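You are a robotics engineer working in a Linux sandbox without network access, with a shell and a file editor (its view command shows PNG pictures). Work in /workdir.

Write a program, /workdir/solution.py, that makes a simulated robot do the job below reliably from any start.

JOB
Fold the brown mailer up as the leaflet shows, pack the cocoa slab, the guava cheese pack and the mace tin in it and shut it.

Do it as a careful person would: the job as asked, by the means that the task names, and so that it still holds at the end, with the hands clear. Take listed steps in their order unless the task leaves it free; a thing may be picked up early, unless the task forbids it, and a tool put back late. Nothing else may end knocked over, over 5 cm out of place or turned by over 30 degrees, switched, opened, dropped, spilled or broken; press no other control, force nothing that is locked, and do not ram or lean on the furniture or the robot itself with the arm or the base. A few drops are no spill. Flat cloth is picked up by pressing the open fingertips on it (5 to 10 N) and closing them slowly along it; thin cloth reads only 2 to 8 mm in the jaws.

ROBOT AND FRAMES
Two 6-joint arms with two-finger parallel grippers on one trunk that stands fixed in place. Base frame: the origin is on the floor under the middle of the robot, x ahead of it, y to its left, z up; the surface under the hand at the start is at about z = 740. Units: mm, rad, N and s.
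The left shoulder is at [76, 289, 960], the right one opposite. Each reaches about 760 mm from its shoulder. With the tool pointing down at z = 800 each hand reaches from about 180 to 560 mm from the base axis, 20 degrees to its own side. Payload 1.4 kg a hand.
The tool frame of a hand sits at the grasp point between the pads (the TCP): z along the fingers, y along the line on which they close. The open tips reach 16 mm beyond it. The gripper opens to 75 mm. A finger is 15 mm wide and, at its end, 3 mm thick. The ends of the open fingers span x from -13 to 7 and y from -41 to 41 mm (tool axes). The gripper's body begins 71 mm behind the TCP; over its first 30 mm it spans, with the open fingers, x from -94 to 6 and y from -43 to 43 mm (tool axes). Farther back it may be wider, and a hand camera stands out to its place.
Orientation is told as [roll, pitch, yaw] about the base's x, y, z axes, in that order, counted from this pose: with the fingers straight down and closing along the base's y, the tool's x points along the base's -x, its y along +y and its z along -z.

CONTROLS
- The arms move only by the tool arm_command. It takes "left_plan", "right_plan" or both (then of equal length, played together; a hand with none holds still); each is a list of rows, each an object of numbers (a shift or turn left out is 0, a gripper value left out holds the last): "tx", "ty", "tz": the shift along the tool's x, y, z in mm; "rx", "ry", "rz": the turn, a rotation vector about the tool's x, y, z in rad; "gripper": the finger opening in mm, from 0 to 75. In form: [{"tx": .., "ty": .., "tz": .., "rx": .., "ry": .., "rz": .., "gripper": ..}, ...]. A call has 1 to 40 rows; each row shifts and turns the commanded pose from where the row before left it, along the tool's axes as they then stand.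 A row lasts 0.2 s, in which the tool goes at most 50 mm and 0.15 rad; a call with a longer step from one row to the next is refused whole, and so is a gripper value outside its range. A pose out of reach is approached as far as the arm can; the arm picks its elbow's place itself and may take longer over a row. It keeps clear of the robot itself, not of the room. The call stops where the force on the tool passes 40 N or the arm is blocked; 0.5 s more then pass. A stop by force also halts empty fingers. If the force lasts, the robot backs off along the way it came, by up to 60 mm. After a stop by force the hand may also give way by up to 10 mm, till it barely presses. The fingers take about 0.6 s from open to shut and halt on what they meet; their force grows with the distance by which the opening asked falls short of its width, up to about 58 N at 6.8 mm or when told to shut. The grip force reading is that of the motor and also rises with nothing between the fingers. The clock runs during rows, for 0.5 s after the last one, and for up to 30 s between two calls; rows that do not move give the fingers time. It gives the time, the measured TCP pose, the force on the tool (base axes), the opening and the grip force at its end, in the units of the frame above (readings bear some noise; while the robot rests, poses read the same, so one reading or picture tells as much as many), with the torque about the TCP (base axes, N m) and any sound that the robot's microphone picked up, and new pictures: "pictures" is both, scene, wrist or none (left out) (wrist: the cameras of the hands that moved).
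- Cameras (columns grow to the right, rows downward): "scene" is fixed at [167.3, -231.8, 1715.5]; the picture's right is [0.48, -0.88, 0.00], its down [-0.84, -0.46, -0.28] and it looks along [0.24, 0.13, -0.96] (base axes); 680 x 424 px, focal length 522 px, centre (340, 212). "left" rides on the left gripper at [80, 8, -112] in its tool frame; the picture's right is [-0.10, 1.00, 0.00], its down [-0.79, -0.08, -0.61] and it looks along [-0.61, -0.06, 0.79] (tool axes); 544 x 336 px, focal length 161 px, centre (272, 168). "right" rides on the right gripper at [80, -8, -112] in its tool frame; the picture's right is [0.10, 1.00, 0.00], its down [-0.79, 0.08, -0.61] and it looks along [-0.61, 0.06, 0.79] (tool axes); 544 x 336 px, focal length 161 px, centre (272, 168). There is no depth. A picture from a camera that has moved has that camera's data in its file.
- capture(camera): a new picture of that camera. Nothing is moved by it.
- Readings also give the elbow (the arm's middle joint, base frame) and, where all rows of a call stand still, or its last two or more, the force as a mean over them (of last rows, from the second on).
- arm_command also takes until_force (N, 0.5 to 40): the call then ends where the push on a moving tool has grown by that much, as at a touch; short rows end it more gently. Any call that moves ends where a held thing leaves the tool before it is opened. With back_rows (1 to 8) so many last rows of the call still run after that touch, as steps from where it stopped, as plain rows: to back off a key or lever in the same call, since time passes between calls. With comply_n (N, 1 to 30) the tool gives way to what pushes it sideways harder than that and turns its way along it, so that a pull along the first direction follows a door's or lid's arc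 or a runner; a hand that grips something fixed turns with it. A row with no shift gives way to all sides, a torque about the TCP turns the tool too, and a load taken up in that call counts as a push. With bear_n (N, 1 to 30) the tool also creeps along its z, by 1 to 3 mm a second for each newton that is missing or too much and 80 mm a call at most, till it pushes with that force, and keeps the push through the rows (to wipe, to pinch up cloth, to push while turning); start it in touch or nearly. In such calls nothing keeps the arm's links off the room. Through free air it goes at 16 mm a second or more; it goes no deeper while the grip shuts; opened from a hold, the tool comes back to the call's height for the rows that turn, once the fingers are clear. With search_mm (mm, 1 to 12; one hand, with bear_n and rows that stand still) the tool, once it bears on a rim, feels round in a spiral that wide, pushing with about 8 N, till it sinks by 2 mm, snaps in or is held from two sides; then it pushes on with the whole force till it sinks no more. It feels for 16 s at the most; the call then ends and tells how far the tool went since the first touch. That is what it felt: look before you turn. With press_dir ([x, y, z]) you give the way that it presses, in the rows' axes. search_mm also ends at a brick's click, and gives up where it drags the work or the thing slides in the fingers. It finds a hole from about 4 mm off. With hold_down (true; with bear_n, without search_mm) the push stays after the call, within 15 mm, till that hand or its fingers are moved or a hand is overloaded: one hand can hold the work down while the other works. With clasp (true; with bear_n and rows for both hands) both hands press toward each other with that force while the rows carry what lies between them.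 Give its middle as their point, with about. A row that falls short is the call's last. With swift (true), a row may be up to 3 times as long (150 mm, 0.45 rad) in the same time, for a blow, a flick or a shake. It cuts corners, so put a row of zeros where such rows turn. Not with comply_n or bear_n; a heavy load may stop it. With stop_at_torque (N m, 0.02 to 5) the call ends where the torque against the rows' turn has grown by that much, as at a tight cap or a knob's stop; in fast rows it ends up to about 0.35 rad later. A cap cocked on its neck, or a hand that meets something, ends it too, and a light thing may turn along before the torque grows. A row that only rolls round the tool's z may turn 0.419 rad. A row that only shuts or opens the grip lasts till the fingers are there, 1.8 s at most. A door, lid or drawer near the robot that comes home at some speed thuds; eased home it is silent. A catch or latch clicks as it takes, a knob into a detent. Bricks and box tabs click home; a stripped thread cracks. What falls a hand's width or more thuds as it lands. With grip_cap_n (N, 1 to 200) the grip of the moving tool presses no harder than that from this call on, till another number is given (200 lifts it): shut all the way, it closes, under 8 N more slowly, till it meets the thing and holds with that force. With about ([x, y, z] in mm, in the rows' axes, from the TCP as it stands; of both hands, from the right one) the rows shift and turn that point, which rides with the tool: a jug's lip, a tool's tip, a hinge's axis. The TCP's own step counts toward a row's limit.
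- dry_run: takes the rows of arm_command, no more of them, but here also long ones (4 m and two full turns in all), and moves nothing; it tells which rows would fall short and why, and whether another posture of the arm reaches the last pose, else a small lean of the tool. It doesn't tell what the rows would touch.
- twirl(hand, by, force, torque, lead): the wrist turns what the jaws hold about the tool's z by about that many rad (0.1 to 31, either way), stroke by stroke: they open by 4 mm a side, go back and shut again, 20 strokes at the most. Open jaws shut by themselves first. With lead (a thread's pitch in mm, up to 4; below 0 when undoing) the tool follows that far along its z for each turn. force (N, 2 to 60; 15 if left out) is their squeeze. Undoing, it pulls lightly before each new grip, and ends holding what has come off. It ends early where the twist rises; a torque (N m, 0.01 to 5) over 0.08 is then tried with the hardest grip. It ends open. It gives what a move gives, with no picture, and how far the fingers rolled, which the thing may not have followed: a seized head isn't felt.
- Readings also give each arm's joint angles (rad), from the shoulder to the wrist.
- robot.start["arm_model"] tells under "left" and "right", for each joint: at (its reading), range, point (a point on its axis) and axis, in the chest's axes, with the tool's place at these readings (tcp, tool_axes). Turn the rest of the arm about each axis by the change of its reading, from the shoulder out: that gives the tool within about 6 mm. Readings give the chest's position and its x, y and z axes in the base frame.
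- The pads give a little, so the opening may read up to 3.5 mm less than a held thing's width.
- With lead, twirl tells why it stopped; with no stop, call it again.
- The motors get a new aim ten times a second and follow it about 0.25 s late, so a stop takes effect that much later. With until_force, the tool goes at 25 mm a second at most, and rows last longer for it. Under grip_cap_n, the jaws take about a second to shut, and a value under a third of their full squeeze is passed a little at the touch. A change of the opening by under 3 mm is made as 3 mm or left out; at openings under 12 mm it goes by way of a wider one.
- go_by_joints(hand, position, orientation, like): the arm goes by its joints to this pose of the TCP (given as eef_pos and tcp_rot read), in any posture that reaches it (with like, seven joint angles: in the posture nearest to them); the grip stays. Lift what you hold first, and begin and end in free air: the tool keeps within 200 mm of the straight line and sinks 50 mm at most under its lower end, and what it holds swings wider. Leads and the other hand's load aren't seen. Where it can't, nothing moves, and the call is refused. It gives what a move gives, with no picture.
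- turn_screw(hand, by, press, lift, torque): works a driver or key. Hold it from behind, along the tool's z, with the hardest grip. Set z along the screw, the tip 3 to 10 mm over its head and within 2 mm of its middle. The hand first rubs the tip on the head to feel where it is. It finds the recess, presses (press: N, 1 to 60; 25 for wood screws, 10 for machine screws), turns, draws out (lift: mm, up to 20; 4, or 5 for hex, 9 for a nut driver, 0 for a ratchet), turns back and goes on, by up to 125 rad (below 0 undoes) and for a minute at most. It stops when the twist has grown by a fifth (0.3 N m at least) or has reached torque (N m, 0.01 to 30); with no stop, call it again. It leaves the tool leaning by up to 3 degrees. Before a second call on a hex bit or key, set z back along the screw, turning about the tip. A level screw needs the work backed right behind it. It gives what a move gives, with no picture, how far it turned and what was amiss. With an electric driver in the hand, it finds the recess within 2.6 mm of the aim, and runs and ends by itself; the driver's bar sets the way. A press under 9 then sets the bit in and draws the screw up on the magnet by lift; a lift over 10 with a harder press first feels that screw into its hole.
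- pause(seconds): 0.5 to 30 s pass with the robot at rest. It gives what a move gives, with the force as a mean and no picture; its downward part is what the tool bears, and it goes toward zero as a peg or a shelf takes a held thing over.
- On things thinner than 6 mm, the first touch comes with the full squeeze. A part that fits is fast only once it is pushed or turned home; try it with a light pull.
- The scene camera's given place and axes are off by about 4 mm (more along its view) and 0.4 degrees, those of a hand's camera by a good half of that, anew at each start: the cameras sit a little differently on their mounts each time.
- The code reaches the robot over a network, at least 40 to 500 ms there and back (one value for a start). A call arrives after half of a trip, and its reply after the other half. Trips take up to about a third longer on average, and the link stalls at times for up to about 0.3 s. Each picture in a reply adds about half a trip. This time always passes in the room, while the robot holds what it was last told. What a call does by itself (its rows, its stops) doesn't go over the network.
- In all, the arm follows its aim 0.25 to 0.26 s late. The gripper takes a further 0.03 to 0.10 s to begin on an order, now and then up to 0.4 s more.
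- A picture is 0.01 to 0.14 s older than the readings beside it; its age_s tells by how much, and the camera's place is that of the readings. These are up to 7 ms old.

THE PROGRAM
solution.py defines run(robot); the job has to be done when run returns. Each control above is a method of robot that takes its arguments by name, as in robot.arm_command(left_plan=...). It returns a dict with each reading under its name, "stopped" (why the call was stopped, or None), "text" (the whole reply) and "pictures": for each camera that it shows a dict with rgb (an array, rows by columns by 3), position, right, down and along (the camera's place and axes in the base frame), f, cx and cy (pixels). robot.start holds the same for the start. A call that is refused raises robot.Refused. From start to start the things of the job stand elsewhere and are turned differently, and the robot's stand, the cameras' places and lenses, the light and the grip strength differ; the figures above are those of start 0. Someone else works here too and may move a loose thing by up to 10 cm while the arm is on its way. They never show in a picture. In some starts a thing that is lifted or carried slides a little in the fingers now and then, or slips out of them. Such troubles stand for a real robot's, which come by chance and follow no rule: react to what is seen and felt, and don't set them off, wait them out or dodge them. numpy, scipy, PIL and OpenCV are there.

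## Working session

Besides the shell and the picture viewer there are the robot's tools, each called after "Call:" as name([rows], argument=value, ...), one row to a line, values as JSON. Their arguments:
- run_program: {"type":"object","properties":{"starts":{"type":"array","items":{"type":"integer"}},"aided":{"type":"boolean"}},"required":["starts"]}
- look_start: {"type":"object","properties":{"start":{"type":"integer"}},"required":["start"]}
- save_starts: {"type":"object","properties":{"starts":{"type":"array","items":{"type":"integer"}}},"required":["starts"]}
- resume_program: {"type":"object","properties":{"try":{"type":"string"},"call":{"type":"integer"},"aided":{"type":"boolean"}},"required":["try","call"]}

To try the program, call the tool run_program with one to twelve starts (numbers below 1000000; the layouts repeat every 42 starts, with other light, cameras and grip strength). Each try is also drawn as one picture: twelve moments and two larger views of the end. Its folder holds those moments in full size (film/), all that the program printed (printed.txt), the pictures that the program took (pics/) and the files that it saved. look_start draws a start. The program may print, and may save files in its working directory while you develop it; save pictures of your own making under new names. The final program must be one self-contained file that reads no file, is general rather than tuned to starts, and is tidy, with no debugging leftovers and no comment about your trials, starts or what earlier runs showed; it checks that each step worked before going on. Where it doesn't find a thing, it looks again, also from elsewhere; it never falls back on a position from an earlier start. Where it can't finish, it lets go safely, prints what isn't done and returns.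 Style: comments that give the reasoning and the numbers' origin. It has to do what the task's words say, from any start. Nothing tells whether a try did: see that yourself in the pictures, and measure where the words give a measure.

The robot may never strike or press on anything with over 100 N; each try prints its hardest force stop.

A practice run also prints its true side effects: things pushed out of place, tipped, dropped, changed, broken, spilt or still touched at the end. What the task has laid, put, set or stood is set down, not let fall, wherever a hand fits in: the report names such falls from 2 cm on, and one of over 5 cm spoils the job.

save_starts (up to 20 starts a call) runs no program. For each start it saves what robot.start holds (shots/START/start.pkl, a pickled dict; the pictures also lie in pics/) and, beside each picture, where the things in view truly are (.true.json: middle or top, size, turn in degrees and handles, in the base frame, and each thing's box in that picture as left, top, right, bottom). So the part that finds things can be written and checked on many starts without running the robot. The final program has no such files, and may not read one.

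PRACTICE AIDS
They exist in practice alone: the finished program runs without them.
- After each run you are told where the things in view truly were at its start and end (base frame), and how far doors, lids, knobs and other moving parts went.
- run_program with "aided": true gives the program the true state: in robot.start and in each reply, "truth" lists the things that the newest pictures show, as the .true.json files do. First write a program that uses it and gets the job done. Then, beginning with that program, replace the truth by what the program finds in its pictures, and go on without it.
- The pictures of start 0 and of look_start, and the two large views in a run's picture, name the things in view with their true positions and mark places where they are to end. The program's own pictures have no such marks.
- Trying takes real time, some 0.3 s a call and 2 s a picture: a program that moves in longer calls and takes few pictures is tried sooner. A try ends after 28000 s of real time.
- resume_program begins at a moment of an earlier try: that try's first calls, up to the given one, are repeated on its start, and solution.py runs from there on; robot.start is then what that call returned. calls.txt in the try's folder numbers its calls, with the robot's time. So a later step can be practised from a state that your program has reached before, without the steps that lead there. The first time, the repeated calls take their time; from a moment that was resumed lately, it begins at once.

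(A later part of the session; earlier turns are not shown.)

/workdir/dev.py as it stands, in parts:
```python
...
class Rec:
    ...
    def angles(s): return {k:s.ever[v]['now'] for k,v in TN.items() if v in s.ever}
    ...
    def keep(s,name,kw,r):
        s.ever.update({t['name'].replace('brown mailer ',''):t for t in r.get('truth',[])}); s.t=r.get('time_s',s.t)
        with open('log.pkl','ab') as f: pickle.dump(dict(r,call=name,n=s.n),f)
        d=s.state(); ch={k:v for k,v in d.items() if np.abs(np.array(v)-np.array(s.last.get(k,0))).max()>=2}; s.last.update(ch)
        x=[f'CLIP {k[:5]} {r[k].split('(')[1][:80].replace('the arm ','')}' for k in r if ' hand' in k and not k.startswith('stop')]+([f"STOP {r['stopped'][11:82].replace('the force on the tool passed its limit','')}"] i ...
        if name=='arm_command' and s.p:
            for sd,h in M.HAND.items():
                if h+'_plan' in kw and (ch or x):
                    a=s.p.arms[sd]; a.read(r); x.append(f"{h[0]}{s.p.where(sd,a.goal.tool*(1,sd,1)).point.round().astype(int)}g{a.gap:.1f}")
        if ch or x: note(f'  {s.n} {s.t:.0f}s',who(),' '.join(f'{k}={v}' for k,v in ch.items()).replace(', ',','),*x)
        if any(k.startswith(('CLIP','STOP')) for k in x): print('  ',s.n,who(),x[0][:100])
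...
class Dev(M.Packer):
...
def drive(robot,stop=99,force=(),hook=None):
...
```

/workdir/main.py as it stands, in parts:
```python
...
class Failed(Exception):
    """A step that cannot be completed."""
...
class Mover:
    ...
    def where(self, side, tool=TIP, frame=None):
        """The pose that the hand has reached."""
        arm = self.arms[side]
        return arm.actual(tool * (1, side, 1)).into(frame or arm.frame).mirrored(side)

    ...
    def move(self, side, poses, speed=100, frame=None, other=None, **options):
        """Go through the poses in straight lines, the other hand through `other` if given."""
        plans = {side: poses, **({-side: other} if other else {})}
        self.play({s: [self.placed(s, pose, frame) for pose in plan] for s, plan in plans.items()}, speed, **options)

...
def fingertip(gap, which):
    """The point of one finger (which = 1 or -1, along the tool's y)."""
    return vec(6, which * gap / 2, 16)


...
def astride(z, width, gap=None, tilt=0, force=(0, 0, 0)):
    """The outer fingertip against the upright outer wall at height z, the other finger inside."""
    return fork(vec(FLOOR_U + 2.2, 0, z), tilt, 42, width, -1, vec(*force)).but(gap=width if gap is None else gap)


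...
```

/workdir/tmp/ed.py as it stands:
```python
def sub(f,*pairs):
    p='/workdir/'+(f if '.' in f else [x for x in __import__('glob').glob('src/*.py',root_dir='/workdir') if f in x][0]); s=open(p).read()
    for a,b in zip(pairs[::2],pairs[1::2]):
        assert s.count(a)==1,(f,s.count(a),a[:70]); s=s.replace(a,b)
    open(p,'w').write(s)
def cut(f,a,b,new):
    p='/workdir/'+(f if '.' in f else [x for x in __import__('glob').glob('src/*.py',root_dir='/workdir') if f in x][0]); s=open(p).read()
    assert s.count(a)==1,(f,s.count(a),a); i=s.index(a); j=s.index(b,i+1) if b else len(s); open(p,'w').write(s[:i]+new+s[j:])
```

Call:
run_program(starts=[34,11,33,2,15,22,27,40], aided=true)

```text
start 34: the program ran to its end; ended at 641 s after 326 calls; force stops 0; side effects: none; picture: runs/076_start34/film.png
truly, at the start (base frame, mm): brown mailer middle [341.0, 49.0, 741.0], turned -81.0 degrees; cocoa slab middle [543.0, 255.0, 748.0], turned -61.0 degrees; brown mailer inside top [345.0, 50.0, 743.0], turned -81.0 degrees; guava cheese pack middle [552.0, 411.0, 748.0], turned -31.0 degrees; mace tin middle [595.0, -233.0, 748.0], turned -163.0 degrees; brown mailer right wall top middle [365.0, -101.0, 741.0], turned to -0.0 degrees (shut 90.0, open 0.0); brown mailer right outer wall middle [359.0, -65.0, 741.0], turned to -0.0 degrees (shut 90.0, open 0.0); brown mailer right front ear middle [276.0, -65.0, 741.0], turned to -0.0 degrees (shut 90.0, open 0.0); brown mailer right inner wall middle [370.0, -135.0, 741.0], turned to -0.0 degrees (shut 90.0, open 0.0); brown mailer right back ear middle [439.0, -39.0, 741.0], turned to 0.0 degrees (shut 90.0, open 0.0); brown mailer front wall middle [259.0, 36.0, 741.0], turned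 to 0.0 degrees (shut 90.0, open 0.0); brown mailer left inner wall middle [313.0, 234.0, 741.0], turned to -0.0 degrees (shut 90.0, open 0.0); brown mailer left wall top middle [318.0, 199.0, 741.0], turned to -0.0 degrees (shut 90.0, open 0.0); brown mailer left outer wall middle [324.0, 164.0, 741.0], turned to -0.0 degrees (shut 90.0, open 0.0); brown mailer back wall middle [425.0, 62.0, 741.0], turned to -0.0 degrees (shut 90.0, open 0.0); brown mailer left front ear middle [244.0, 138.0, 741.0], turned to -0.0 degrees (shut 90.0, open 0.0)
truly, at the end (base frame, mm): brown mailer middle [404.0, 0.0, 741.0], turned -89.0 degrees; cocoa slab middle [369.0, 355.0, 748.0], turned 11.0 degrees; brown mailer inside top [408.0, 0.0, 743.0], turned -89.0 degrees; guava cheese pack middle [552.0, 411.0, 748.0], turned -31.0 degrees; mace tin middle [375.0, -354.0, 748.0], turned 170.0 degrees; brown mailer left inner wall middle [403.0, 93.0, 808.0], turned to 64.6 degrees (shut 90.0, open 0.0); brown mailer left lid wing middle [460.0, 96.0, 856.0], turned to 0.6 degrees (shut 90.0, open 0.0); brown mailer tuck flap middle [466.0, 0.0, 935.0], turned to -0.0 degrees (shut 90.0, open 0.0); brown mailer left wall top middle [402.0, 124.0, 795.0], turned to 47.9 degrees (shut 90.0, open 0.0); brown mailer left front ear middle [374.0, 81.0, 773.0], turned to 86.1 degrees (shut 90.0, open 0.0); brown mailer left outer wall middle [402.0, 104.0, 767.0], turned to 50.4 degrees (shut 90.0, open 0.0); brown mailer lid middle [461.0, 0.0, 856.0], turned to 0.1 degrees (shut 90.0, open 0.0); brown mailer front wall middle [352.0, -1.0, 774.0], turned to 89.9 degrees (shut 90.0, open 0.0); brown mailer left back ear middle [433.0, 79.0, 774.0], turned to 91.9 degrees (shut 90.0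, open 0.0); brown mailer right lid wing middle [462.0, -96.0, 856.0], turned to 0.2 degrees (shut 90.0, open 0.0); brown mailer back wall middle [457.0, 0.0, 774.0], turned to 86.8 degrees (shut 90.0, open 0.0)
truly, parts that move: brown mailer right wall top turns from 90 (shut) to 0 (open) degrees: -0 at the start, -0 to 3.1 on the way, 1.2 at the end; brown mailer right outer wall turns from 90 (shut) to 0 (open) degrees: -0 at the start, -0 to 6.2 on the way, 0.5 at the end; brown mailer right front ear turns from 90 (shut) to 0 (open) degrees: -0 at the start, -56.7 to -0 on the way, -31.6 at the end; brown mailer right inner wall turns from 90 (shut) to 0 (open) degrees: -0 at the start, -0 to 2.6 on the way, 1.3 at the end; brown mailer right back ear turns from 90 (shut) to 0 (open) degrees: 0 at the start, -36 to 1.2 on the way, -17.8 at the end; brown mailer front wall turns from 90 (shut) to 0 (open) degrees: 0 at the start, 0 to 154.4 on the way, 89.9 at the end; brown mailer left inner wall turns from 90 (shut) to 0 (open) degrees: -0 at the start, -0 to 111.6 on the way, 64.6 at the end; brown mailer left wall top turns from 90 (shut) to 0 (open) degrees: -0 at the start, -0 to 98.2 on the way, 47.9 at the end
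   249 MISHAP the hand does not get to the mailer
   267 MISHAP the hand does not get to the mailer
   285 MISHAP the hand does not get to the mailer
   303 MISHAP the hand does not get to the mailer
   321 MISHAP the hand does not get to the mailer
0@0[] 1@46[0,1,1] 2@66[2] 3@114[2] 4@142[2] 5@177[1] 6@186[1, 1, 1, 6] FAIL Failed a side wall would not lock n=326 641s real 947s

start 11: the program ran to its end; ended at 708 s after 343 calls; force stops 0; side effects: spice mailer front is still touched; picture: runs/076_start11/film.png
truly, at the start (base frame, mm): brown mailer middle [462.0, -156.0, 741.0], turned -94.0 degrees; cocoa slab middle [439.0, 193.0, 748.0], turned -112.0 degrees; brown mailer inside top [466.0, -156.0, 743.0], turned -94.0 degrees; guava cheese pack middle [623.0, 126.0, 748.0], turned 129.0 degrees; mace tin middle [569.0, -406.0, 748.0], turned 169.0 degrees; brown mailer right front ear middle [372.0, -252.0, 741.0], turned to -0.0 degrees (shut 90.0, open 0.0); brown mailer front wall middle [379.0, -150.0, 741.0], turned to 0.0 degrees (shut 90.0, open 0.0); brown mailer right outer wall middle [454.0, -272.0, 741.0], turned to -0.0 degrees (shut 90.0, open 0.0); brown mailer right wall top middle [451.0, -308.0, 741.0], turned to -0.0 degrees (shut 90.0, open 0.0); brown mailer left front ear middle [388.0, -48.0, 741.0], turned to -0.0 degrees (shut 90.0, open 0.0); brown mailer right inner wall middle [448.0, -342.0, 741.0], turned to -0.0 degrees (shut 90.0, open 0.0); brown mailer right back ear middle [537.0, -265.0, 741.0], turned to 0.0 degrees (shut 90.0, open 0.0); brown mailer back wall middle [546.0, -162.0, 741.0], turned to -0.0 degrees (shut 90.0, open 0.0); brown mailer left outer wall middle [471.0, -40.0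, 741.0], turned to -0.0 degrees (shut 90.0, open 0.0); brown mailer left inner wall middle [476.0, 30.0, 741.0], turned to -0.0 degrees (shut 90.0, open 0.0); brown mailer left wall top middle [474.0, -5.0, 741.0], turned to -0.0 degrees (shut 90.0, open 0.0)
truly, at the end (base frame, mm): brown mailer middle [393.0, -6.0, 742.0], turned -90.0 degrees; cocoa slab middle [359.0, 357.0, 748.0], turned -169.0 degrees; brown mailer inside top [397.0, -6.0, 743.0], turned -90.0 degrees; guava cheese pack middle [458.0, 396.0, 748.0], turned -166.0 degrees; mace tin middle [569.0, -406.0, 748.0], turned 169.0 degrees; brown mailer right front ear middle [328.0, -105.0, 772.0], turned to -35.3 degrees (shut 90.0, open 0.0); brown mailer front wall middle [341.0, -6.0, 774.0], turned to 89.8 degrees (shut 90.0, open 0.0); brown mailer right outer wall middle [393.0, -122.0, 742.0], turned to 0.7 degrees (shut 90.0, open 0.0); brown mailer back wall middle [447.0, -6.0, 774.0], turned to 85.2 degrees (shut 90.0, open 0.0); brown mailer right back ear middle [454.0, -108.0, 772.0], turned to -16.7 degrees (shut 90.0, open 0.0); brown mailer right lid wing middle [455.0, -102.0, 856.0], turned to 0.2 degrees (shut 90.0, open 0.0); brown mailer left front ear middle [363.0, 76.0, 773.0], turned to 83.4 degrees (shut 90.0, open 0.0); brown mailer lid middle [455.0, -6.0, 856.0], turned to -0.8 degrees (shut 90.0, open 0.0); brown mailer right inner wall middle [393.0, -193.0, 744.0], turned to 1.3 degrees (shut 90.0, open 0.0); brown mailer left back ear middle [424.0, 74.0, 774.0], turned to 90.5 degrees (shut 90.0, open 0.0); brown mailer left outer wall middle [392.0, 108.0, 752.0], turned to 18.3 degrees (shut 90.0, open 0.0)
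truly, parts that move: brown mailer right front ear turns from 90 (shut) to 0 (open) degrees: -0 at the start, -63.2 to -0 on the way, -35.3 at the end; brown mailer front wall turns from 90 (shut) to 0 (open) degrees: 0 at the start, 0 to 156.4 on the way, 89.8 at the end; brown mailer right outer wall turns from 90 (shut) to 0 (open) degrees: -0 at the start, -0 to 6.5 on the way, 0.7 at the end; brown mailer right wall top turns from 90 (shut) to 0 (open) degrees: -0 at the start, -0 to 1.2 on the way, 1.2 at the end; brown mailer left front ear turns from 90 (shut) to 0 (open) degrees: -0 at the start, -63.2 to 139.7 on the way, 83.4 at the end; brown mailer right inner wall turns from 90 (shut) to 0 (open) degrees: -0 at the start, -0 to 2 on the way, 1.3 at the end; brown mailer right back ear turns from 90 (shut) to 0 (open) degrees: 0 at the start, -34.1 to 1.4 on the way, -16.7 at the end; brown mailer back wall turns from 90 (shut) to 0 (open) degrees: -0 at the start, -0 to 149.8 on the way, 85.2 at the end
0@0[] 1@48[0,2,1] 2@72[4] 3@141[2] 4@170[2] 5@206[1] 6@215[1, 1, 1, 6] FAIL Failed a side wall would not lock n=343 707s real 1236s

start 33: the program ran to its end; ended at 747 s after 352 calls; force stops 0; side effects: spice mailer front is still touched; picture: runs/076_start33/film.png
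truly, at the start (base frame, mm): brown mailer middle [387.0, -231.0, 741.0], turned -67.0 degrees; cocoa slab middle [335.0, 109.0, 748.0], turned 109.0 degrees; brown mailer inside top [391.0, -229.0, 743.0], turned -67.0 degrees; guava cheese pack middle [443.0, 239.0, 748.0], turned -145.0 degrees; mace tin middle [232.0, -441.0, 748.0], turned 176.0 degrees; brown mailer left inner wall middle [316.0, -58.0, 741.0], turned to -0.0 degrees (shut 90.0, open 0.0); brown mailer left wall top middle [329.0, -91.0, 741.0], turned to -0.0 degrees (shut 90.0, open 0.0); brown mailer left outer wall middle [343.0, -124.0, 741.0], turned to -0.0 degrees (shut 90.0, open 0.0); brown mailer right front ear middle [351.0, -357.0, 741.0], turned to -0.0 degrees (shut 90.0, open 0.0); brown mailer front wall middle [310.0, -263.0, 741.0], turned to 0.0 degrees (shut 90.0, open 0.0); brown mailer left front ear middle [272.0, -168.0, 741.0], turned to -0.0 degrees (shut 90.0, open 0.0); brown mailer left back ear middle [424.0, -104.0, 741.0], turned to 0.0 degrees (shut 90.0, open 0.0); brown mailer right outer wall middle [432.0, -338.0, 741.0], turned to -0.0 degrees (shut 90.0, open 0.0); brown mailer right wall top middle [446.0, -371.0, 741.0], turned to -0.0 degrees (shut 90.0, open 0.0); brown mailer right inner wall middle [459.0, -403.0, 741.0], turned to -0.0 degrees (shut 90.0, open 0.0); brown mailer left lid wing middle [504.0, -79.0, 741.0], turned to 0.0 degrees (shut 90.0, open 0.0)
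truly, at the end (base frame, mm): brown mailer middle [379.0, -4.0, 742.0], turned -92.0 degrees; cocoa slab middle [458.0, 395.0, 748.0], turned -167.0 degrees; brown mailer inside top [383.0, -4.0, 743.0], turned -92.0 degrees; guava cheese pack middle [355.0, 355.0, 748.0], turned -169.0 degrees; mace tin middle [355.0, -463.0, 748.0], turned 152.0 degrees; brown mailer left front ear middle [322.0, 99.0, 773.0], turned to -25.3 degrees (shut 90.0, open 0.0); brown mailer front wall middle [328.0, -2.0, 774.0], turned to 90.9 degrees (shut 90.0, open 0.0); brown mailer left outer wall middle [383.0, 112.0, 742.0], turned to 0.5 degrees (shut 90.0, open 0.0); brown mailer back wall middle [435.0, -6.0, 774.0], turned to 81.9 degrees (shut 90.0, open 0.0); brown mailer left back ear middle [447.0, 94.0, 771.0], turned to -22.4 degrees (shut 90.0, open 0.0); brown mailer left lid wing middle [450.0, 89.0, 855.0], turned to 0.1 degrees (shut 90.0, open 0.0); brown mailer right front ear middle [347.0, -84.0, 772.0], turned to 86.4 degrees (shut 90.0, open 0.0); brown mailer lid middle [447.0, -7.0, 855.0], turned to -0.9 degrees (shut 90.0, open 0.0); brown mailer left inner wall middle [386.0, 183.0, 744.0], turned to 1.3 degrees (shut 90.0, open 0.0); brown mailer right back ear middle [409.0, -84.0, 775.0], turned to 92.3 degrees (shut 90.0, open 0.0); brown mailer right inner wall middle [375.0, -103.0, 802.0], turned to 65.9 degrees (shut 90.0, open 0.0)
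truly, parts that move: brown mailer left inner wall turns from 90 (shut) to 0 (open) degrees: -0 at the start, -0 to 2.5 on the way, 1.3 at the end; brown mailer left wall top turns from 90 (shut) to 0 (open) degrees: -0 at the start, -0 to 2.9 on the way, 1.2 at the end; brown mailer left outer wall turns from 90 (shut) to 0 (open) degrees: -0 at the start, -0 to 6 on the way, 0.5 at the end; brown mailer right front ear turns from 90 (shut) to 0 (open) degrees: -0 at the start, -56.3 to 138.5 on the way, 86.4 at the end; brown mailer front wall turns from 90 (shut) to 0 (open) degrees: 0 at the start, 0 to 154.3 on the way, 90.9 at the end; brown mailer left front ear turns from 90 (shut) to 0 (open) degrees: -0 at the start, -56.3 to -0 on the way, -25.3 at the end; brown mailer left back ear turns from 90 (shut) to 0 (open) degrees: 0 at the start, -44.4 to 0.9 on the way, -22.4 at the end; brown mailer right outer wall turns from 90 (shut) to 0 (open) degrees: -0 at the start, -0 to 90.4 on the way, 43.4 at the end
0@0[] 1@46[1,1,2] 2@87[4] 3@153[3] 4@194[2] 5@229[1] 6@238[1, 1, 1, 6] FAIL Failed a side wall would not lock n=352 746s real 1261s

start 2: the program ran to its end; ended at 806 s after 353 calls; force stops 0; side effects: spice mailer front is still touched; picture: runs/076_start2/film.png
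truly, at the start (base frame, mm): brown mailer middle [340.0, -126.0, 741.0], turned -102.0 degrees; cocoa slab middle [306.0, 180.0, 748.0], turned -119.0 degrees; brown mailer inside top [344.0, -126.0, 743.0], turned -102.0 degrees; guava cheese pack middle [521.0, 42.0, 748.0], turned -76.0 degrees; mace tin middle [362.0, -436.0, 748.0], turned -143.0 degrees; brown mailer right wall top middle [309.0, -274.0, 741.0], turned to -0.0 degrees (shut 90.0, open 0.0); brown mailer right outer wall middle [317.0, -239.0, 741.0], turned to -0.0 degrees (shut 90.0, open 0.0); brown mailer right inner wall middle [302.0, -308.0, 741.0], turned to -0.0 degrees (shut 90.0, open 0.0); brown mailer right back ear middle [400.0, -243.0, 741.0], turned to 0.0 degrees (shut 90.0, open 0.0); brown mailer right front ear middle [239.0, -209.0, 741.0], turned to -0.0 degrees (shut 90.0, open 0.0); brown mailer right lid wing middle [483.0, -254.0, 741.0], turned to 0.0 degrees (shut 90.0, open 0.0); brown mailer back wall middle [423.0, -143.0, 741.0], turned to -0.0 degrees (shut 90.0, open 0.0); brown mailer left front ear middle [281.0, -8.0, 741.0], turned to -0.0 degrees (shut 90.0, open 0.0); brown mailer front wall middle [259.0, -109.0, 741.0], turned to 0.0 degrees (shut 90.0, open 0.0); brown mailer left wall top middle [372.0, 23.0, 741.0], turned to -0.0 degrees (shut 90.0, open 0.0); brown mailer left inner wall middle [379.0, 57.0, 741.0], turned to -0.0 degrees (shut 90.0, open 0.0)
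truly, at the end (base frame, mm): brown mailer middle [392.0, -9.0, 741.0], turned -90.0 degrees; cocoa slab middle [363.0, 355.0, 748.0], turned -168.0 degrees; brown mailer inside top [396.0, -9.0, 743.0], turned -90.0 degrees; guava cheese pack middle [463.0, 396.0, 748.0], turned 14.0 degrees; mace tin middle [362.0, -436.0, 748.0], turned -143.0 degrees; brown mailer right front ear middle [328.0, -107.0, 773.0], turned to -33.3 degrees (shut 90.0, open 0.0); brown mailer front wall middle [341.0, -8.0, 774.0], turned to 90.6 degrees (shut 90.0, open 0.0); brown mailer right outer wall middle [391.0, -125.0, 742.0], turned to 0.7 degrees (shut 90.0, open 0.0); brown mailer back wall middle [446.0, -9.0, 774.0], turned to 85.7 degrees (shut 90.0, open 0.0); brown mailer right back ear middle [453.0, -110.0, 772.0], turned to -20.3 degrees (shut 90.0, open 0.0); brown mailer right lid wing middle [452.0, -105.0, 856.0], turned to 0.1 degrees (shut 90.0, open 0.0); brown mailer lid middle [453.0, -9.0, 856.0], turned to -0.9 degrees (shut 90.0, open 0.0); brown mailer left front ear middle [364.0, 74.0, 772.0], turned to 83.0 degrees (shut 90.0, open 0.0); brown mailer right inner wall middle [391.0, -195.0, 744.0], turned to 1.3 degrees (shut 90.0, open 0.0); brown mailer left back ear middle [424.0, 70.0, 774.0], turned to 92.2 degrees (shut 90.0, open 0.0); brown mailer left outer wall middle [393.0, 105.0, 754.0], turned to 23.1 degrees (shut 90.0, open 0.0)
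truly, parts that move: brown mailer right wall top turns from 90 (shut) to 0 (open) degrees: -0 at the start, -0 to 3 on the way, 1.2 at the end; brown mailer right outer wall turns from 90 (shut) to 0 (open) degrees: -0 at the start, -0 to 6.2 on the way, 0.7 at the end; brown mailer right inner wall turns from 90 (shut) to 0 (open) degrees: -0 at the start, -0 to 2.6 on the way, 1.3 at the end; brown mailer right back ear turns from 90 (shut) to 0 (open) degrees: 0 at the start, -40.6 to 1.3 on the way, -20.3 at the end; brown mailer right front ear turns from 90 (shut) to 0 (open) degrees: -0 at the start, -60.1 to -0 on the way, -33.3 at the end; brown mailer right lid wing turns from 90 (shut) to 0 (open) degrees: 0 at the start, 0 to 0.9 on the way, 0.1 at the end; brown mailer back wall turns from 90 (shut) to 0 (open) degrees: -0 at the start, -0 to 151.3 on the way, 85.7 at the end; brown mailer left front ear turns from 90 (shut) to 0 (open) degrees: -0 at the start, -60.1 to 138.9 on the way, 83 at the end
   140 insist/prise_front CLIP right row 8: would meet the robot's body; short by 4.0 mm and 0.017 rad)
   155 insist/push_front CLIP right row 3: would meet the robot's body; short by 6.0 mm and 0.0 rad)
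   171 insist/push_front CLIP right row 3: would meet the robot's body; short by 5.0 mm and 0.0 rad)
0@0[] 1@46[0,1,1] 2@66[4] 3@134[4] 4@195[2] 5@230[1] 6@239[1, 1, 1, 6] FAIL Failed a side wall would not lock n=353 805s real 1269s

start 15: the program ran to its end; ended at 892 s after 393 calls; force stops 0; side effects: none; picture: runs/076_start15/film.png
truly, at the start (base frame, mm): brown mailer middle [488.0, -63.0, 741.0], turned 77.0 degrees; cocoa slab middle [596.0, 205.0, 748.0], turned 81.0 degrees; brown mailer inside top [484.0, -62.0, 743.0], turned 77.0 degrees; guava cheese pack middle [489.0, 318.0, 748.0], turned 131.0 degrees; mace tin middle [434.0, -361.0, 748.0], turned -128.0 degrees; brown mailer right lid wing middle [347.0, 67.0, 741.0], turned to 0.0 degrees (shut 90.0, open 0.0); brown mailer right back ear middle [430.0, 55.0, 741.0], turned to 0.0 degrees (shut 90.0, open 0.0); brown mailer lid middle [325.0, -26.0, 741.0], turned to -0.0 degrees (shut 90.0, open 0.0); brown mailer tuck flap middle [249.0, -9.0, 741.0], turned to -0.0 degrees (shut 90.0, open 0.0); brown mailer left lid wing middle [304.0, -120.0, 741.0], turned to 0.0 degrees (shut 90.0, open 0.0); brown mailer left back ear middle [384.0, -145.0, 741.0], turned to 0.0 degrees (shut 90.0, open 0.0); brown mailer back wall middle [405.0, -44.0, 741.0], turned to -0.0 degrees (shut 90.0, open 0.0); brown mailer right wall top middle [521.0, 85.0, 741.0], turned to -0.0 degrees (shut 90.0, open 0.0); brown mailer right outer wall middle [513.0, 50.0, 741.0], turned to -0.0 degrees (shut 90.0, open 0.0); brown mailer right inner wall middle [529.0, 119.0, 741.0], turned to -0.0 degrees (shut 90.0, open 0.0); brown mailer left outer wall middle [462.0, -176.0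, 741.0], turned to -0.0 degrees (shut 90.0, open 0.0)
truly, at the end (base frame, mm): brown mailer middle [390.0, -9.0, 741.0], turned -91.0 degrees; cocoa slab middle [456.0, 390.0, 748.0], turned 14.0 degrees; brown mailer inside top [394.0, -9.0, 743.0], turned -91.0 degrees; guava cheese pack middle [358.0, 351.0, 748.0], turned -170.0 degrees; mace tin middle [434.0, -361.0, 748.0], turned -128.0 degrees; brown mailer left inner wall middle [392.0, 95.0, 810.0], turned to 66.5 degrees (shut 90.0, open 0.0); brown mailer left lid wing middle [462.0, 86.0, 855.0], turned to 7.8 degrees (shut 90.0, open 0.0); brown mailer left front ear middle [363.0, 73.0, 773.0], turned to 85.4 degrees (shut 90.0, open 0.0); brown mailer tuck flap middle [479.0, -10.0, 931.0], turned to -0.5 degrees (shut 90.0, open 0.0); brown mailer left outer wall middle [392.0, 98.0, 764.0], turned to 44.2 degrees (shut 90.0, open 0.0); brown mailer front wall middle [339.0, -8.0, 774.0], turned to 89.9 degrees (shut 90.0, open 0.0); brown mailer left back ear middle [427.0, 71.0, 776.0], turned to 88.6 degrees (shut 90.0, open 0.0); brown mailer lid middle [464.0, -10.0, 854.0], turned to -0.3 degrees (shut 90.0, open 0.0); brown mailer back wall middle [448.0, -10.0, 774.0], turned to 79.1 degrees (shut 90.0, open 0.0); brown mailer right front ear middle [325.0, -107.0, 773.0], turned to -33.8 degrees (shut 90.0, open 0.0); brown mailer right lid wing middle [463.0, -106.0, 854.0], turned to 0.1 degrees (shut 90.0, open 0.0)
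truly, parts that move: brown mailer right lid wing turns from 90 (shut) to 0 (open) degrees: 0 at the start, 0 to 0.4 on the way, 0.1 at the end; brown mailer right back ear turns from 90 (shut) to 0 (open) degrees: 0 at the start, -49.4 to 0.9 on the way, -26.2 at the end; brown mailer lid turns from 90 (shut) to 0 (open) degrees: -0 at the start, -7 to 9 on the way, -0.3 at the end; brown mailer tuck flap turns from 90 (shut) to 0 (open) degrees: -0 at the start, -1 to -0 on the way, -0.5 at the end; brown mailer left lid wing turns from 90 (shut) to 0 (open) degrees: 0 at the start, 0 to 7.8 on the way, 7.8 at the end; brown mailer left back ear turns from 90 (shut) to 0 (open) degrees: 0 at the start, -49.4 to 160.5 on the way, 88.6 at the end; brown mailer back wall turns from 90 (shut) to 0 (open) degrees: -0 at the start, -0.1 to 153.6 on the way, 79.1 at the end; brown mailer right wall top turns from 90 (shut) to 0 (open) degrees: -0 at the start, -0 to 2.9 on the way, 1.2 at the end
   298 MISHAP the hand does not get to the mailer
   316 MISHAP the hand does not get to the mailer
   334 MISHAP the hand does not get to the mailer
   352 MISHAP the hand does not get to the mailer
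   370 MISHAP the hand does not get to the mailer
   388 MISHAP the hand does not get to the mailer
0@0[] 1@46[0,1,2] 2@71[7] 3@164[2] 4@191[2] 5@226[1] 6@235[1, 1, 1, 6] FAIL Failed a side wall would not lock n=393 890s real 1202s

start 22: the program ran to its end; ended at 787 s after 387 calls; force stops 0; side effects: none; picture: runs/076_start22/film.png
truly, at the start (base frame, mm): brown mailer middle [489.0, -30.0, 741.0], turned 41.0 degrees; cocoa slab middle [651.0, 362.0, 748.0], turned 72.0 degrees; brown mailer inside top [486.0, -27.0, 743.0], turned 41.0 degrees; guava cheese pack middle [300.0, 380.0, 748.0], turned 39.0 degrees; mace tin middle [468.0, -304.0, 748.0], turned 169.0 degrees; brown mailer tuck flap middle [328.0, 154.0, 741.0], turned to -0.0 degrees (shut 90.0, open 0.0); brown mailer left back ear middle [357.0, -35.0, 741.0], turned to 0.0 degrees (shut 90.0, open 0.0); brown mailer left wall top middle [374.0, -130.0, 741.0], turned to -0.0 degrees (shut 90.0, open 0.0); brown mailer left inner wall middle [348.0, -153.0, 741.0], turned to -0.0 degrees (shut 90.0, open 0.0); brown mailer lid middle [379.0, 95.0, 741.0], turned to -0.0 degrees (shut 90.0, open 0.0); brown mailer left outer wall middle [401.0, -106.0, 741.0], turned to -0.0 degrees (shut 90.0, open 0.0); brown mailer right lid wing middle [452.0, 158.0, 741.0], turned to 0.0 degrees (shut 90.0, open 0.0); brown mailer left lid wing middle [307.0, 32.0, 741.0], turned to 0.0 degrees (shut 90.0, open 0.0); brown mailer back wall middle [434.0, 33.0, 741.0], turned to -0.0 degrees (shut 90.0, open 0.0); brown mailer left front ear middle [466.0, -160.0, 741.0], turned to -0.0 degrees (shut 90.0, open 0.0); brown mailer right back ear middle [512.0, 99.0,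 741.0], turned to 0.0 degrees (shut 90.0, open 0.0)
truly, at the end (base frame, mm): brown mailer middle [377.0, 5.0, 742.0], turned -82.0 degrees; cocoa slab middle [554.0, 352.0, 748.0], turned 71.0 degrees; brown mailer inside top [381.0, 5.0, 743.0], turned -82.0 degrees; guava cheese pack middle [300.0, 380.0, 748.0], turned 39.0 degrees; mace tin middle [468.0, -304.0, 748.0], turned 169.0 degrees; brown mailer left inner wall middle [364.0, 101.0, 803.0], turned to 65.8 degrees (shut 90.0, open 0.0); brown mailer left lid wing middle [427.0, 108.0, 856.0], turned to 0.6 degrees (shut 90.0, open 0.0); brown mailer left wall top middle [360.0, 131.0, 792.0], turned to 52.8 degrees (shut 90.0, open 0.0); brown mailer left front ear middle [337.0, 82.0, 773.0], turned to 85.8 degrees (shut 90.0, open 0.0); brown mailer tuck flap middle [449.0, 15.0, 934.0], turned to -0.2 degrees (shut 90.0, open 0.0); brown mailer left outer wall middle [363.0, 110.0, 765.0], turned to 46.1 degrees (shut 90.0, open 0.0); brown mailer right lid wing middle [453.0, -81.0, 856.0], turned to 0.1 degrees (shut 90.0, open 0.0); brown mailer lid middle [440.0, 14.0, 856.0], turned to -1.1 degrees (shut 90.0, open 0.0); brown mailer left back ear middle [398.0, 88.0, 775.0], turned to 92.0 degrees (shut 90.0, open 0.0); brown mailer front wall middle [326.0, -2.0, 774.0], turned to 90.1 degrees (shut 90.0, open 0.0); brown mailer right front ear middle [326.0, -101.0, 773.0], turned to -36.7 degrees (shut 90.0, open 0.0)
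truly, parts that move: brown mailer tuck flap turns from 90 (shut) to 0 (open) degrees: -0 at the start, -0.3 to -0 on the way, -0.2 at the end; brown mailer left back ear turns from 90 (shut) to 0 (open) degrees: 0 at the start, -35.3 to 156.1 on the way, 92 at the end; brown mailer left wall top turns from 90 (shut) to 0 (open) degrees: -0 at the start, -0 to 98.5 on the way, 52.8 at the end; brown mailer left inner wall turns from 90 (shut) to 0 (open) degrees: -0 at the start, -0 to 110.5 on the way, 65.8 at the end; brown mailer lid turns from 90 (shut) to 0 (open) degrees: -0 at the start, -3 to 9.8 on the way, -1.1 at the end; brown mailer left outer wall turns from 90 (shut) to 0 (open) degrees: -0 at the start, -0 to 90.4 on the way, 46.1 at the end; brown mailer right lid wing turns from 90 (shut) to 0 (open) degrees: 0 at the start, 0 to 0.7 on the way, 0.1 at the end; brown mailer left lid wing turns from 90 (shut) to 0 (open) degrees: 0 at the start, 0 to 0.6 on the way, 0.6 at the end
   326 MISHAP the hand does not get to the mailer
   344 MISHAP the hand does not get to the mailer
   362 MISHAP the hand does not get to the mailer
0@0[] 1@46[0,1,0] 2@51[7] 3@144[5] 4@207[2] 5@243[1] 6@252[1, 1, 1, 6] FAIL Failed a side wall would not lock n=387 786s real 1187s

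start 27: the program ran to its end; ended at 693 s after 315 calls; force stops 0; side effects: spice mailer right side is still touched; spice mailer right inner is still touched; picture: runs/076_start27/film.png
truly, at the start (base frame, mm): brown mailer middle [442.0, -290.0, 741.0], turned -1.0 degrees; cocoa slab middle [497.0, 97.0, 748.0], turned 116.0 degrees; brown mailer inside top [443.0, -286.0, 743.0], turned -1.0 degrees; guava cheese pack middle [391.0, 94.0, 748.0], turned -70.0 degrees; mace tin middle [360.0, -536.0, 748.0], turned 147.0 degrees; brown mailer left lid wing middle [348.0, -123.0, 741.0], turned to 0.0 degrees (shut 90.0, open 0.0); brown mailer tuck flap middle [445.0, -45.0, 741.0], turned to -0.0 degrees (shut 90.0, open 0.0); brown mailer left back ear middle [341.0, -207.0, 741.0], turned to 0.0 degrees (shut 90.0, open 0.0); brown mailer lid middle [444.0, -124.0, 741.0], turned to -0.0 degrees (shut 90.0, open 0.0); brown mailer left front ear middle [339.0, -372.0, 741.0], turned to -0.0 degrees (shut 90.0, open 0.0); brown mailer left wall top middle [291.0, -289.0, 741.0], turned to -0.0 degrees (shut 90.0, open 0.0); brown mailer left outer wall middle [326.0, -289.0, 741.0], turned to -0.0 degrees (shut 90.0, open 0.0); brown mailer left inner wall middle [256.0, -288.0, 741.0], turned to -0.0 degrees (shut 90.0, open 0.0); brown mailer front wall middle [442.0, -374.0, 741.0], turned to 0.0 degrees (shut 90.0, open 0.0); brown mailer back wall middle [443.0, -206.0, 741.0], turned to -0.0 degrees (shut 90.0, open 0.0); brown mailer right lid wing middle [540.0, -125.0, 741.0], turned to 0.0 degrees (shut 90.0, open 0.0)
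truly, at the end (base frame, mm): brown mailer middle [337.0, -106.0, 947.0], turned -91.0 degrees; cocoa slab middle [368.0, 354.0, 748.0], turned -167.0 degrees; guava cheese pack middle [465.0, 394.0, 748.0], turned 14.0 degrees; brown mailer right inner wall middle [357.0, -181.0, 915.0], turned to 111.5 degrees (shut 90.0, open 0.0); brown mailer right outer wall middle [355.0, -184.0, 909.0], turned to 90.0 degrees (shut 90.0, open 0.0); brown mailer right wall top middle [375.0, -201.0, 930.0], turned to 68.5 degrees (shut 90.0, open 0.0); brown mailer right front ear middle [330.0, -193.0, 923.0], turned to 89.5 degrees (shut 90.0, open 0.0); brown mailer right back ear middle [378.0, -170.0, 897.0], turned to 89.5 degrees (shut 90.0, open 0.0); brown mailer right lid wing middle [447.0, -218.0, 924.0], turned to 0.2 degrees (shut 90.0, open 0.0); brown mailer front wall middle [313.0, -145.0, 989.0], turned to 88.5 degrees (shut 90.0, open 0.0); brown mailer back wall middle [398.0, -103.0, 944.0], turned to 88.4 degrees (shut 90.0, open 0.0); brown mailer lid middle [448.0, -149.0, 990.0], turned to 0.2 degrees (shut 90.0, open 0.0); brown mailer left inner wall middle [358.0, -70.0, 1020.0], turned to 92.4 degrees (shut 90.0, open 0.0); brown mailer left wall top middle [376.0, -85.0, 1041.0], turned to 87.0 degrees (shut 90.0, open 0.0); brown mailer left outer wall middle [357.0, -64.0, 1024.0], turned to 89.6 degrees (shut 90.0, open 0.0); brown mailer tuck flap middle [496.0, -193.0, 1035.0], turned to -0.1 degrees (shut 90.0, open 0.0)
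truly, parts that move: brown mailer left lid wing turns from 90 (shut) to 0 (open) degrees: 0 at the start, 0 to 0.6 on the way, 0.6 at the end; brown mailer tuck flap turns from 90 (shut) to 0 (open) degrees: -0 at the start, -0.9 to -0 on the way, -0.1 at the end; brown mailer left back ear turns from 90 (shut) to 0 (open) degrees: 0 at the start, -39.6 to 151.2 on the way, 89.4 at the end; brown mailer lid turns from 90 (shut) to 0 (open) degrees: -0 at the start, -2.9 to 9 on the way, 0.2 at the end; brown mailer left front ear turns from 90 (shut) to 0 (open) degrees: -0 at the start, -51 to 140.1 on the way, 89.4 at the end; brown mailer left wall top turns from 90 (shut) to 0 (open) degrees: -0 at the start, -0 to 98.8 on the way, 87 at the end; brown mailer left outer wall turns from 90 (shut) to 0 (open) degrees: -0 at the start, -0 to 90.4 on the way, 89.6 at the end; brown mailer left inner wall turns from 90 (shut) to 0 (open) degrees: -0 at the start, -0 to 109.6 on the way, 92.4 at the end
   1 survey/travel CLIP right row 6: would meet the other arm; short by 28.0 mm and 0.0 rad)
   2 survey/travel/settle CLIP right row 1: would meet the other arm; short by 14.0 mm and 0.0 rad)
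0@0[] 1@48[0,1,1] 2@68[5] 3@143[2] 4@171[2] 5@206[1] 6@215[1,1,1,1] 7@263[1, 1, 1] FAIL Failed the mailer is not to be seen n=315 692s real 1085s

start 40: the program ran to its end; ended at 804 s after 343 calls; force stops 0; side effects: spice mailer right side is still touched; spice mailer right inner is still touched; picture: runs/076_start40/film.png
truly, at the start (base frame, mm): brown mailer middle [386.0, -57.0, 741.0], turned -61.0 degrees; cocoa slab middle [393.0, 323.0, 748.0], turned -151.0 degrees; brown mailer inside top [389.0, -55.0, 743.0], turned -61.0 degrees; guava cheese pack middle [305.0, 199.0, 748.0], turned 107.0 degrees; mace tin middle [365.0, -352.0, 748.0], turned 178.0 degrees; brown mailer front wall middle [312.0, -98.0, 741.0], turned to 0.0 degrees (shut 90.0, open 0.0); brown mailer right front ear middle [363.0, -187.0, 741.0], turned to -0.0 degrees (shut 90.0, open 0.0); brown mailer left inner wall middle [295.0, 106.0, 741.0], turned to -0.0 degrees (shut 90.0, open 0.0); brown mailer left front ear middle [264.0, -8.0, 741.0], turned to -0.0 degrees (shut 90.0, open 0.0); brown mailer right outer wall middle [442.0, -159.0, 741.0], turned to -0.0 degrees (shut 90.0, open 0.0); brown mailer left wall top middle [312.0, 75.0, 741.0], turned to -0.0 degrees (shut 90.0, open 0.0); brown mailer right wall top middle [459.0, -190.0, 741.0], turned to -0.0 degrees (shut 90.0, open 0.0); brown mailer left outer wall middle [329.0, 44.0, 741.0], turned to -0.0 degrees (shut 90.0, open 0.0); brown mailer left back ear middle [408.0, 72.0, 741.0], turned to 0.0 degrees (shut 90.0, open 0.0); brown mailer right inner wall middle [476.0, -221.0, 741.0], turned to -0.0 degrees (shut 90.0, open 0.0); brown mailer back wall middle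 [459.0, -16.0, 741.0], turned to -0.0 degrees (shut 90.0, open 0.0)
truly, at the end (base frame, mm): brown mailer middle [335.0, -105.0, 953.0], turned -90.0 degrees; cocoa slab middle [361.0, 354.0, 748.0], turned -169.0 degrees; guava cheese pack middle [462.0, 392.0, 748.0], turned -166.0 degrees; mace tin middle [365.0, -352.0, 748.0], turned 178.0 degrees; brown mailer right inner wall middle [359.0, -179.0, 918.0], turned to 114.4 degrees (shut 90.0, open 0.0); brown mailer right outer wall middle [356.0, -181.0, 912.0], turned to 90.2 degrees (shut 90.0, open 0.0); brown mailer right wall top middle [379.0, -197.0, 932.0], turned to 65.5 degrees (shut 90.0, open 0.0); brown mailer right front ear middle [333.0, -192.0, 928.0], turned to 89.7 degrees (shut 90.0, open 0.0); brown mailer right lid wing middle [448.0, -210.0, 923.0], turned to 0.0 degrees (shut 90.0, open 0.0); brown mailer back wall middle [395.0, -98.0, 945.0], turned to 90.7 degrees (shut 90.0, open 0.0); brown mailer front wall middle [317.0, -146.0, 995.0], turned to 88.6 degrees (shut 90.0, open 0.0); brown mailer lid middle [449.0, -142.0, 990.0], turned to 0.1 degrees (shut 90.0, open 0.0); brown mailer left inner wall middle [358.0, -68.0, 1024.0], turned to 91.9 degrees (shut 90.0, open 0.0); brown mailer left wall top middle [379.0, -81.0, 1043.0], turned to 87.5 degrees (shut 90.0, open 0.0); brown mailer left outer wall middle [357.0, -62.0, 1028.0], turned to 89.6 degrees (shut 90.0, open 0.0); brown mailer tuck flap middle [500.0, -183.0, 1032.0], turned to 0.2 degrees (shut 90.0, open 0.0)
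truly, parts that move: brown mailer front wall turns from 90 (shut) to 0 (open) degrees: 0 at the start, 0 to 157.1 on the way, 88.6 at the end; brown mailer right front ear turns from 90 (shut) to 0 (open) degrees: -0 at the start, -65.3 to 142.3 on the way, 89.7 at the end; brown mailer left inner wall turns from 90 (shut) to 0 (open) degrees: -0 at the start, -0 to 110.2 on the way, 91.9 at the end; brown mailer left front ear turns from 90 (shut) to 0 (open) degrees: -0 at the start, -65.3 to 139.2 on the way, 89.4 at the end; brown mailer right outer wall turns from 90 (shut) to 0 (open) degrees: -0 at the start, -0 to 90.4 on the way, 90.2 at the end; brown mailer left wall top turns from 90 (shut) to 0 (open) degrees: -0 at the start, -0 to 98.1 on the way, 87.5 at the end; brown mailer right wall top turns from 90 (shut) to 0 (open) degrees: -0 at the start, -0 to 98.9 on the way, 65.5 at the end; brown mailer left outer wall turns from 90 (shut) to 0 (open) degrees: -0 at the start, -0 to 90.4 on the way, 89.6 at the end
0@0[] 1@46[0,1,1] 2@66[2] 3@114[4] 4@166[2] 5@203[1] 6@212[1,1,1,4] 7@293[1, 1, 1] FAIL Failed the mailer is not to be seen n=343 803s real 1349s
```

```bash
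cd /workdir; f(){ grep -n "squeeze_side\|lock_side" runs/076_start$1/dev.txt | grep -v "roll_side" | cut -d: -f2- | sed 's/approach\/look/ap/; s/^  //; s/insist\///; s/lock_side\///' | cut -c1-130 | head -$2; echo; }; f 34 9; f 11 8; f 33 7; f 2 7; f 15 7; f 22 7; f 27 20; f 40 4
```

```text
226 506s squeeze_side B=88 t-=68 i-=112 l[80  8 18]g8.6
228 512s squeeze_side t-=70 i-=92 l[81  7 21]g25.6
229 513s lock_side fe-=86 o-=51 t-=53 i-=63 l[84  3 97]g22.6
231 see l ap ok 1 0.73/68 [-10  -1   0] o-:90/51 t-:80/53 i-:100/63
232 523s lock_side t-=46 i-=74 l[ 76 -11  65]g0.0
233 526s lock_side t-=48 i-=65 l[ 77 -11 104]g0.0
235 see l ap BAD 2 0.54/84 [-11   2  -1] o-:90/51 t-:80/48 i-:100/65
237 see l ap ok 1 0.78/80 [-10  -1  -1] o-:90/51 t-:80/48 i-:100/65
239 see l ap BAD 2 0.55/87 [-11   2  -1] o-:90/51 t-:80/48 i-:100/65

257 550s squeeze_side t-=77 i-=92 l[80  8 22]g17.0
258 552s squeeze_side t-=81 i-=78 l[84  7 24]g25.9
259 554s squeeze_side B=88 t-=70 i-=110 l[84  9 25]g8.9
261 560s squeeze_side o-=88 i-=90 l[84  7 25]g25.5
262 561s lock_side B=86 fe-=86 o-=51 t-=53 i-=63 l[ 84   5 102]g22.6
264 see l ap ok 1 0.74/73 [1 0 0] o-:90/51 t-:80/53 i-:100/63
265 572s lock_side be-=92 t-=47 i-=72 l[ 76 -14  65]g0.0
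266 574s lock_side be-=90 t-=49 i-=64 l[ 76 -12 107]g0.0

278 594s squeeze_side be+=90 o+=90 t+=71 i+=110 r[82  7 17]g8.6
283 see r ap ok 1 0.87/82 [6 5 0] t+:80/70 i+:100/109
284 611s lock_side i+=108 r[ 81 -12  67]g0.0
287 see r ap ok 1 0.80/124 [6 3 0] t+:80/70 i+:100/108
289 625s squeeze_side i+=110 r[86  4 13]g8.6
294 see r ap ok 1 0.84/84 [6 4 0] t+:80/70 i+:100/109
295 641s lock_side i+=107 r[ 81 -12  67]g0.0

279 656s squeeze_side t-=70 i-=110 l[79  7 17]g8.6
284 see l ap ok 1 0.83/83 [-4  3  0] t-:80/70 i-:100/109
285 673s lock_side i-=108 l[ 79 -10  66]g0.0
288 see l ap ok 1 0.77/120 [-3  4  0] t-:80/70 i-:100/108
290 686s squeeze_side i-=111 l[86  6 13]g8.6
292 692s squeeze_side i-=94 l[85  6 18]g25.6
293 693s lock_side B=88 fe-=86 o-=51 t-=52 i-=65 l[86  5 96]g22.7

275 678s squeeze_side be-=90 t-=67 i-=113 at=(391,-12,741,-92,0) l[81  7 14]g8.8
276 682s squeeze_side B=79 t-=65 i-=115 l[82  2 10]g8.8
277 685s squeeze_side t-=59 i-=105 l[82  6 18]g25.7
278 686s lock_side fe-=86 o-=51 t-=38 i-=67 at=(391,-10,742,-91,0) l[84  5 97]g22.9
280 see l ap BAD 2 0.45/49 [ 5 37 -1] B:89/79 o-:90/51 t-:80/38 i-:100/67 w-:0/8
282 see l ap BAD 2 0.55/57 [6 6 0] B:89/79 o-:90/51 t-:80/38 i-:100/67 w-:0/8
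284 see l ap BAD 2 0.49/36 [ 5 31 -1] B:89/79 o-:90/51 t-:80/38 i-:100/67 w-:0/8

292 632s squeeze_side o-=90 t-=70 i-=110 l[82 10 19]g8.8
297 see l ap ok 1 0.88/82 [-6 -2  0] t-:80/70 i-:100/109
298 651s lock_side i-=108 l[ 78 -10  67]g0.0
301 see l ap ok 1 0.79/126 [-5  1  0] t-:80/70 i-:100/108
303 664s squeeze_side i-=110 l[84  7 16]g8.6
305 669s squeeze_side i-=93 l[85  7 19]g25.6
306 671s lock_side B=87 fe-=86 o-=51 t-=52 i-=64 l[86  4 98]g25.6

255 540s squeeze_side t-=69 i-=110 l[80  7 18]g9.6
256 543s squeeze_side t-=71 l[82  2 14]g9.0
257 545s squeeze_side t-=76 i-=104 l[87  4 18]g25.9
260 see l ap ok 1 0.92/92 [-4  4  0] 
261 557s lock_side t-=88 i-=92 HEARD click l[ 81 -13  64]g0.0
299 666s squeeze_side be+=90 t+=70 i+=106 at=(395,3,743,-91,1) r[77  7 20]g11.8
300 668s squeeze_side i+=109 at=(392,2,741,-92,0) r[86  5 20]g25.6
302 673s squeeze_side at=(392,3,744,-91,1) r[80  0 14]g8.6
303 675s squeeze_side i+=92 at=(392,-4,742,-91,0) r[86  4 19]g25.6
304 677s lock_side at=(389,-20,787,-92,21) r[89  1 95]g24.0
306 see r ap BAD 2 0.36/36 [ 21  62 -88] t+:80/71
308 see r ap BAD 2 0.25/27 [120  93 -12] t+:80/70 i+:100/107
310 see r ap BAD 2 0.29/32 [19 71  0] t+:80/70 i+:100/109
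312 see r ap BAD 2 0.28/31 [ 44 182  -4] t+:80/68 i+:100/112
File "/workdir/main.py", line 1777, in lock_side

252 558s squeeze_side be-=90 t-=70 i-=110 l[84  9 18]g8.7
257 see l ap ok 1 0.84/75 [-1  4  1] t-:80/70 i-:100/109
258 575s lock_side i-=108 l[ 78 -11  67]g0.0
261 see l ap ok 1 0.79/141 [0 4 0] t-:80/70 i-:100/108
```

```bash
cd /workdir
grep "side wall would" runs/076_start22/dev.txt | head -1; grep "side wall would" runs/076_start40/dev.txt | tail -1; cat > solution.py <<'E'
import sys; sys.path.insert(0,'/workdir')
from dev import *
from main import *
def squeeze(s,side):
    arm=s.arms[side]; clicks=s.clicks
    def st(t): T=s.robot.angles(); m='+' if side>0 else '-'; print(t,[round(T[k+m],1) for k in('outer','top','inner')],T['back'],T['front'],arm.gap,s.robot.r[arm.name+'_gripper_force'],s.where(side,fingertip(arm.gap,-1)).point.round(),s.clicks-clicks)
    for k in range(3):
        widths = [w for w in (40, 33, 26, 20, 15, 11) if w < arm.gap] + [10] * 5
        s.move(side, [astride(16, width, 0) for width in widths], 60, grip_cap_n=32); st('hard')
        if arm.gap<10: break
        s.move(side,[astride(16,18)]*2)
    for k in range(3):
        s.move(side,[astride(16,9,13)]*2+[astride(28,9,13)]*2); st('open')
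        s.move(side,[astride(28,9,8.3)]*4); st('light')
        s.move(side,[astride(z,9,8.3,force=(0,0,-f)) for z,f in((28,6),(20,6),(14,6))],30); st('slid')
        if s.clicks>clicks: break
    raise Failed('x')
def run(robot):
    Dev.squeeze_side=squeeze
    drive(robot,force=(6,7))
E
python3 - <<'E'
import sys; sys.path.insert(0,'tmp')
from ed import *
sub('dev.py',"        s.ever.update({t['name']","        s.r=r; s.ever.update({t['name']")
E
```

```text
@281 610s try 1: a side wall would not lock
@317 754s try 1: a side wall would not lock
```

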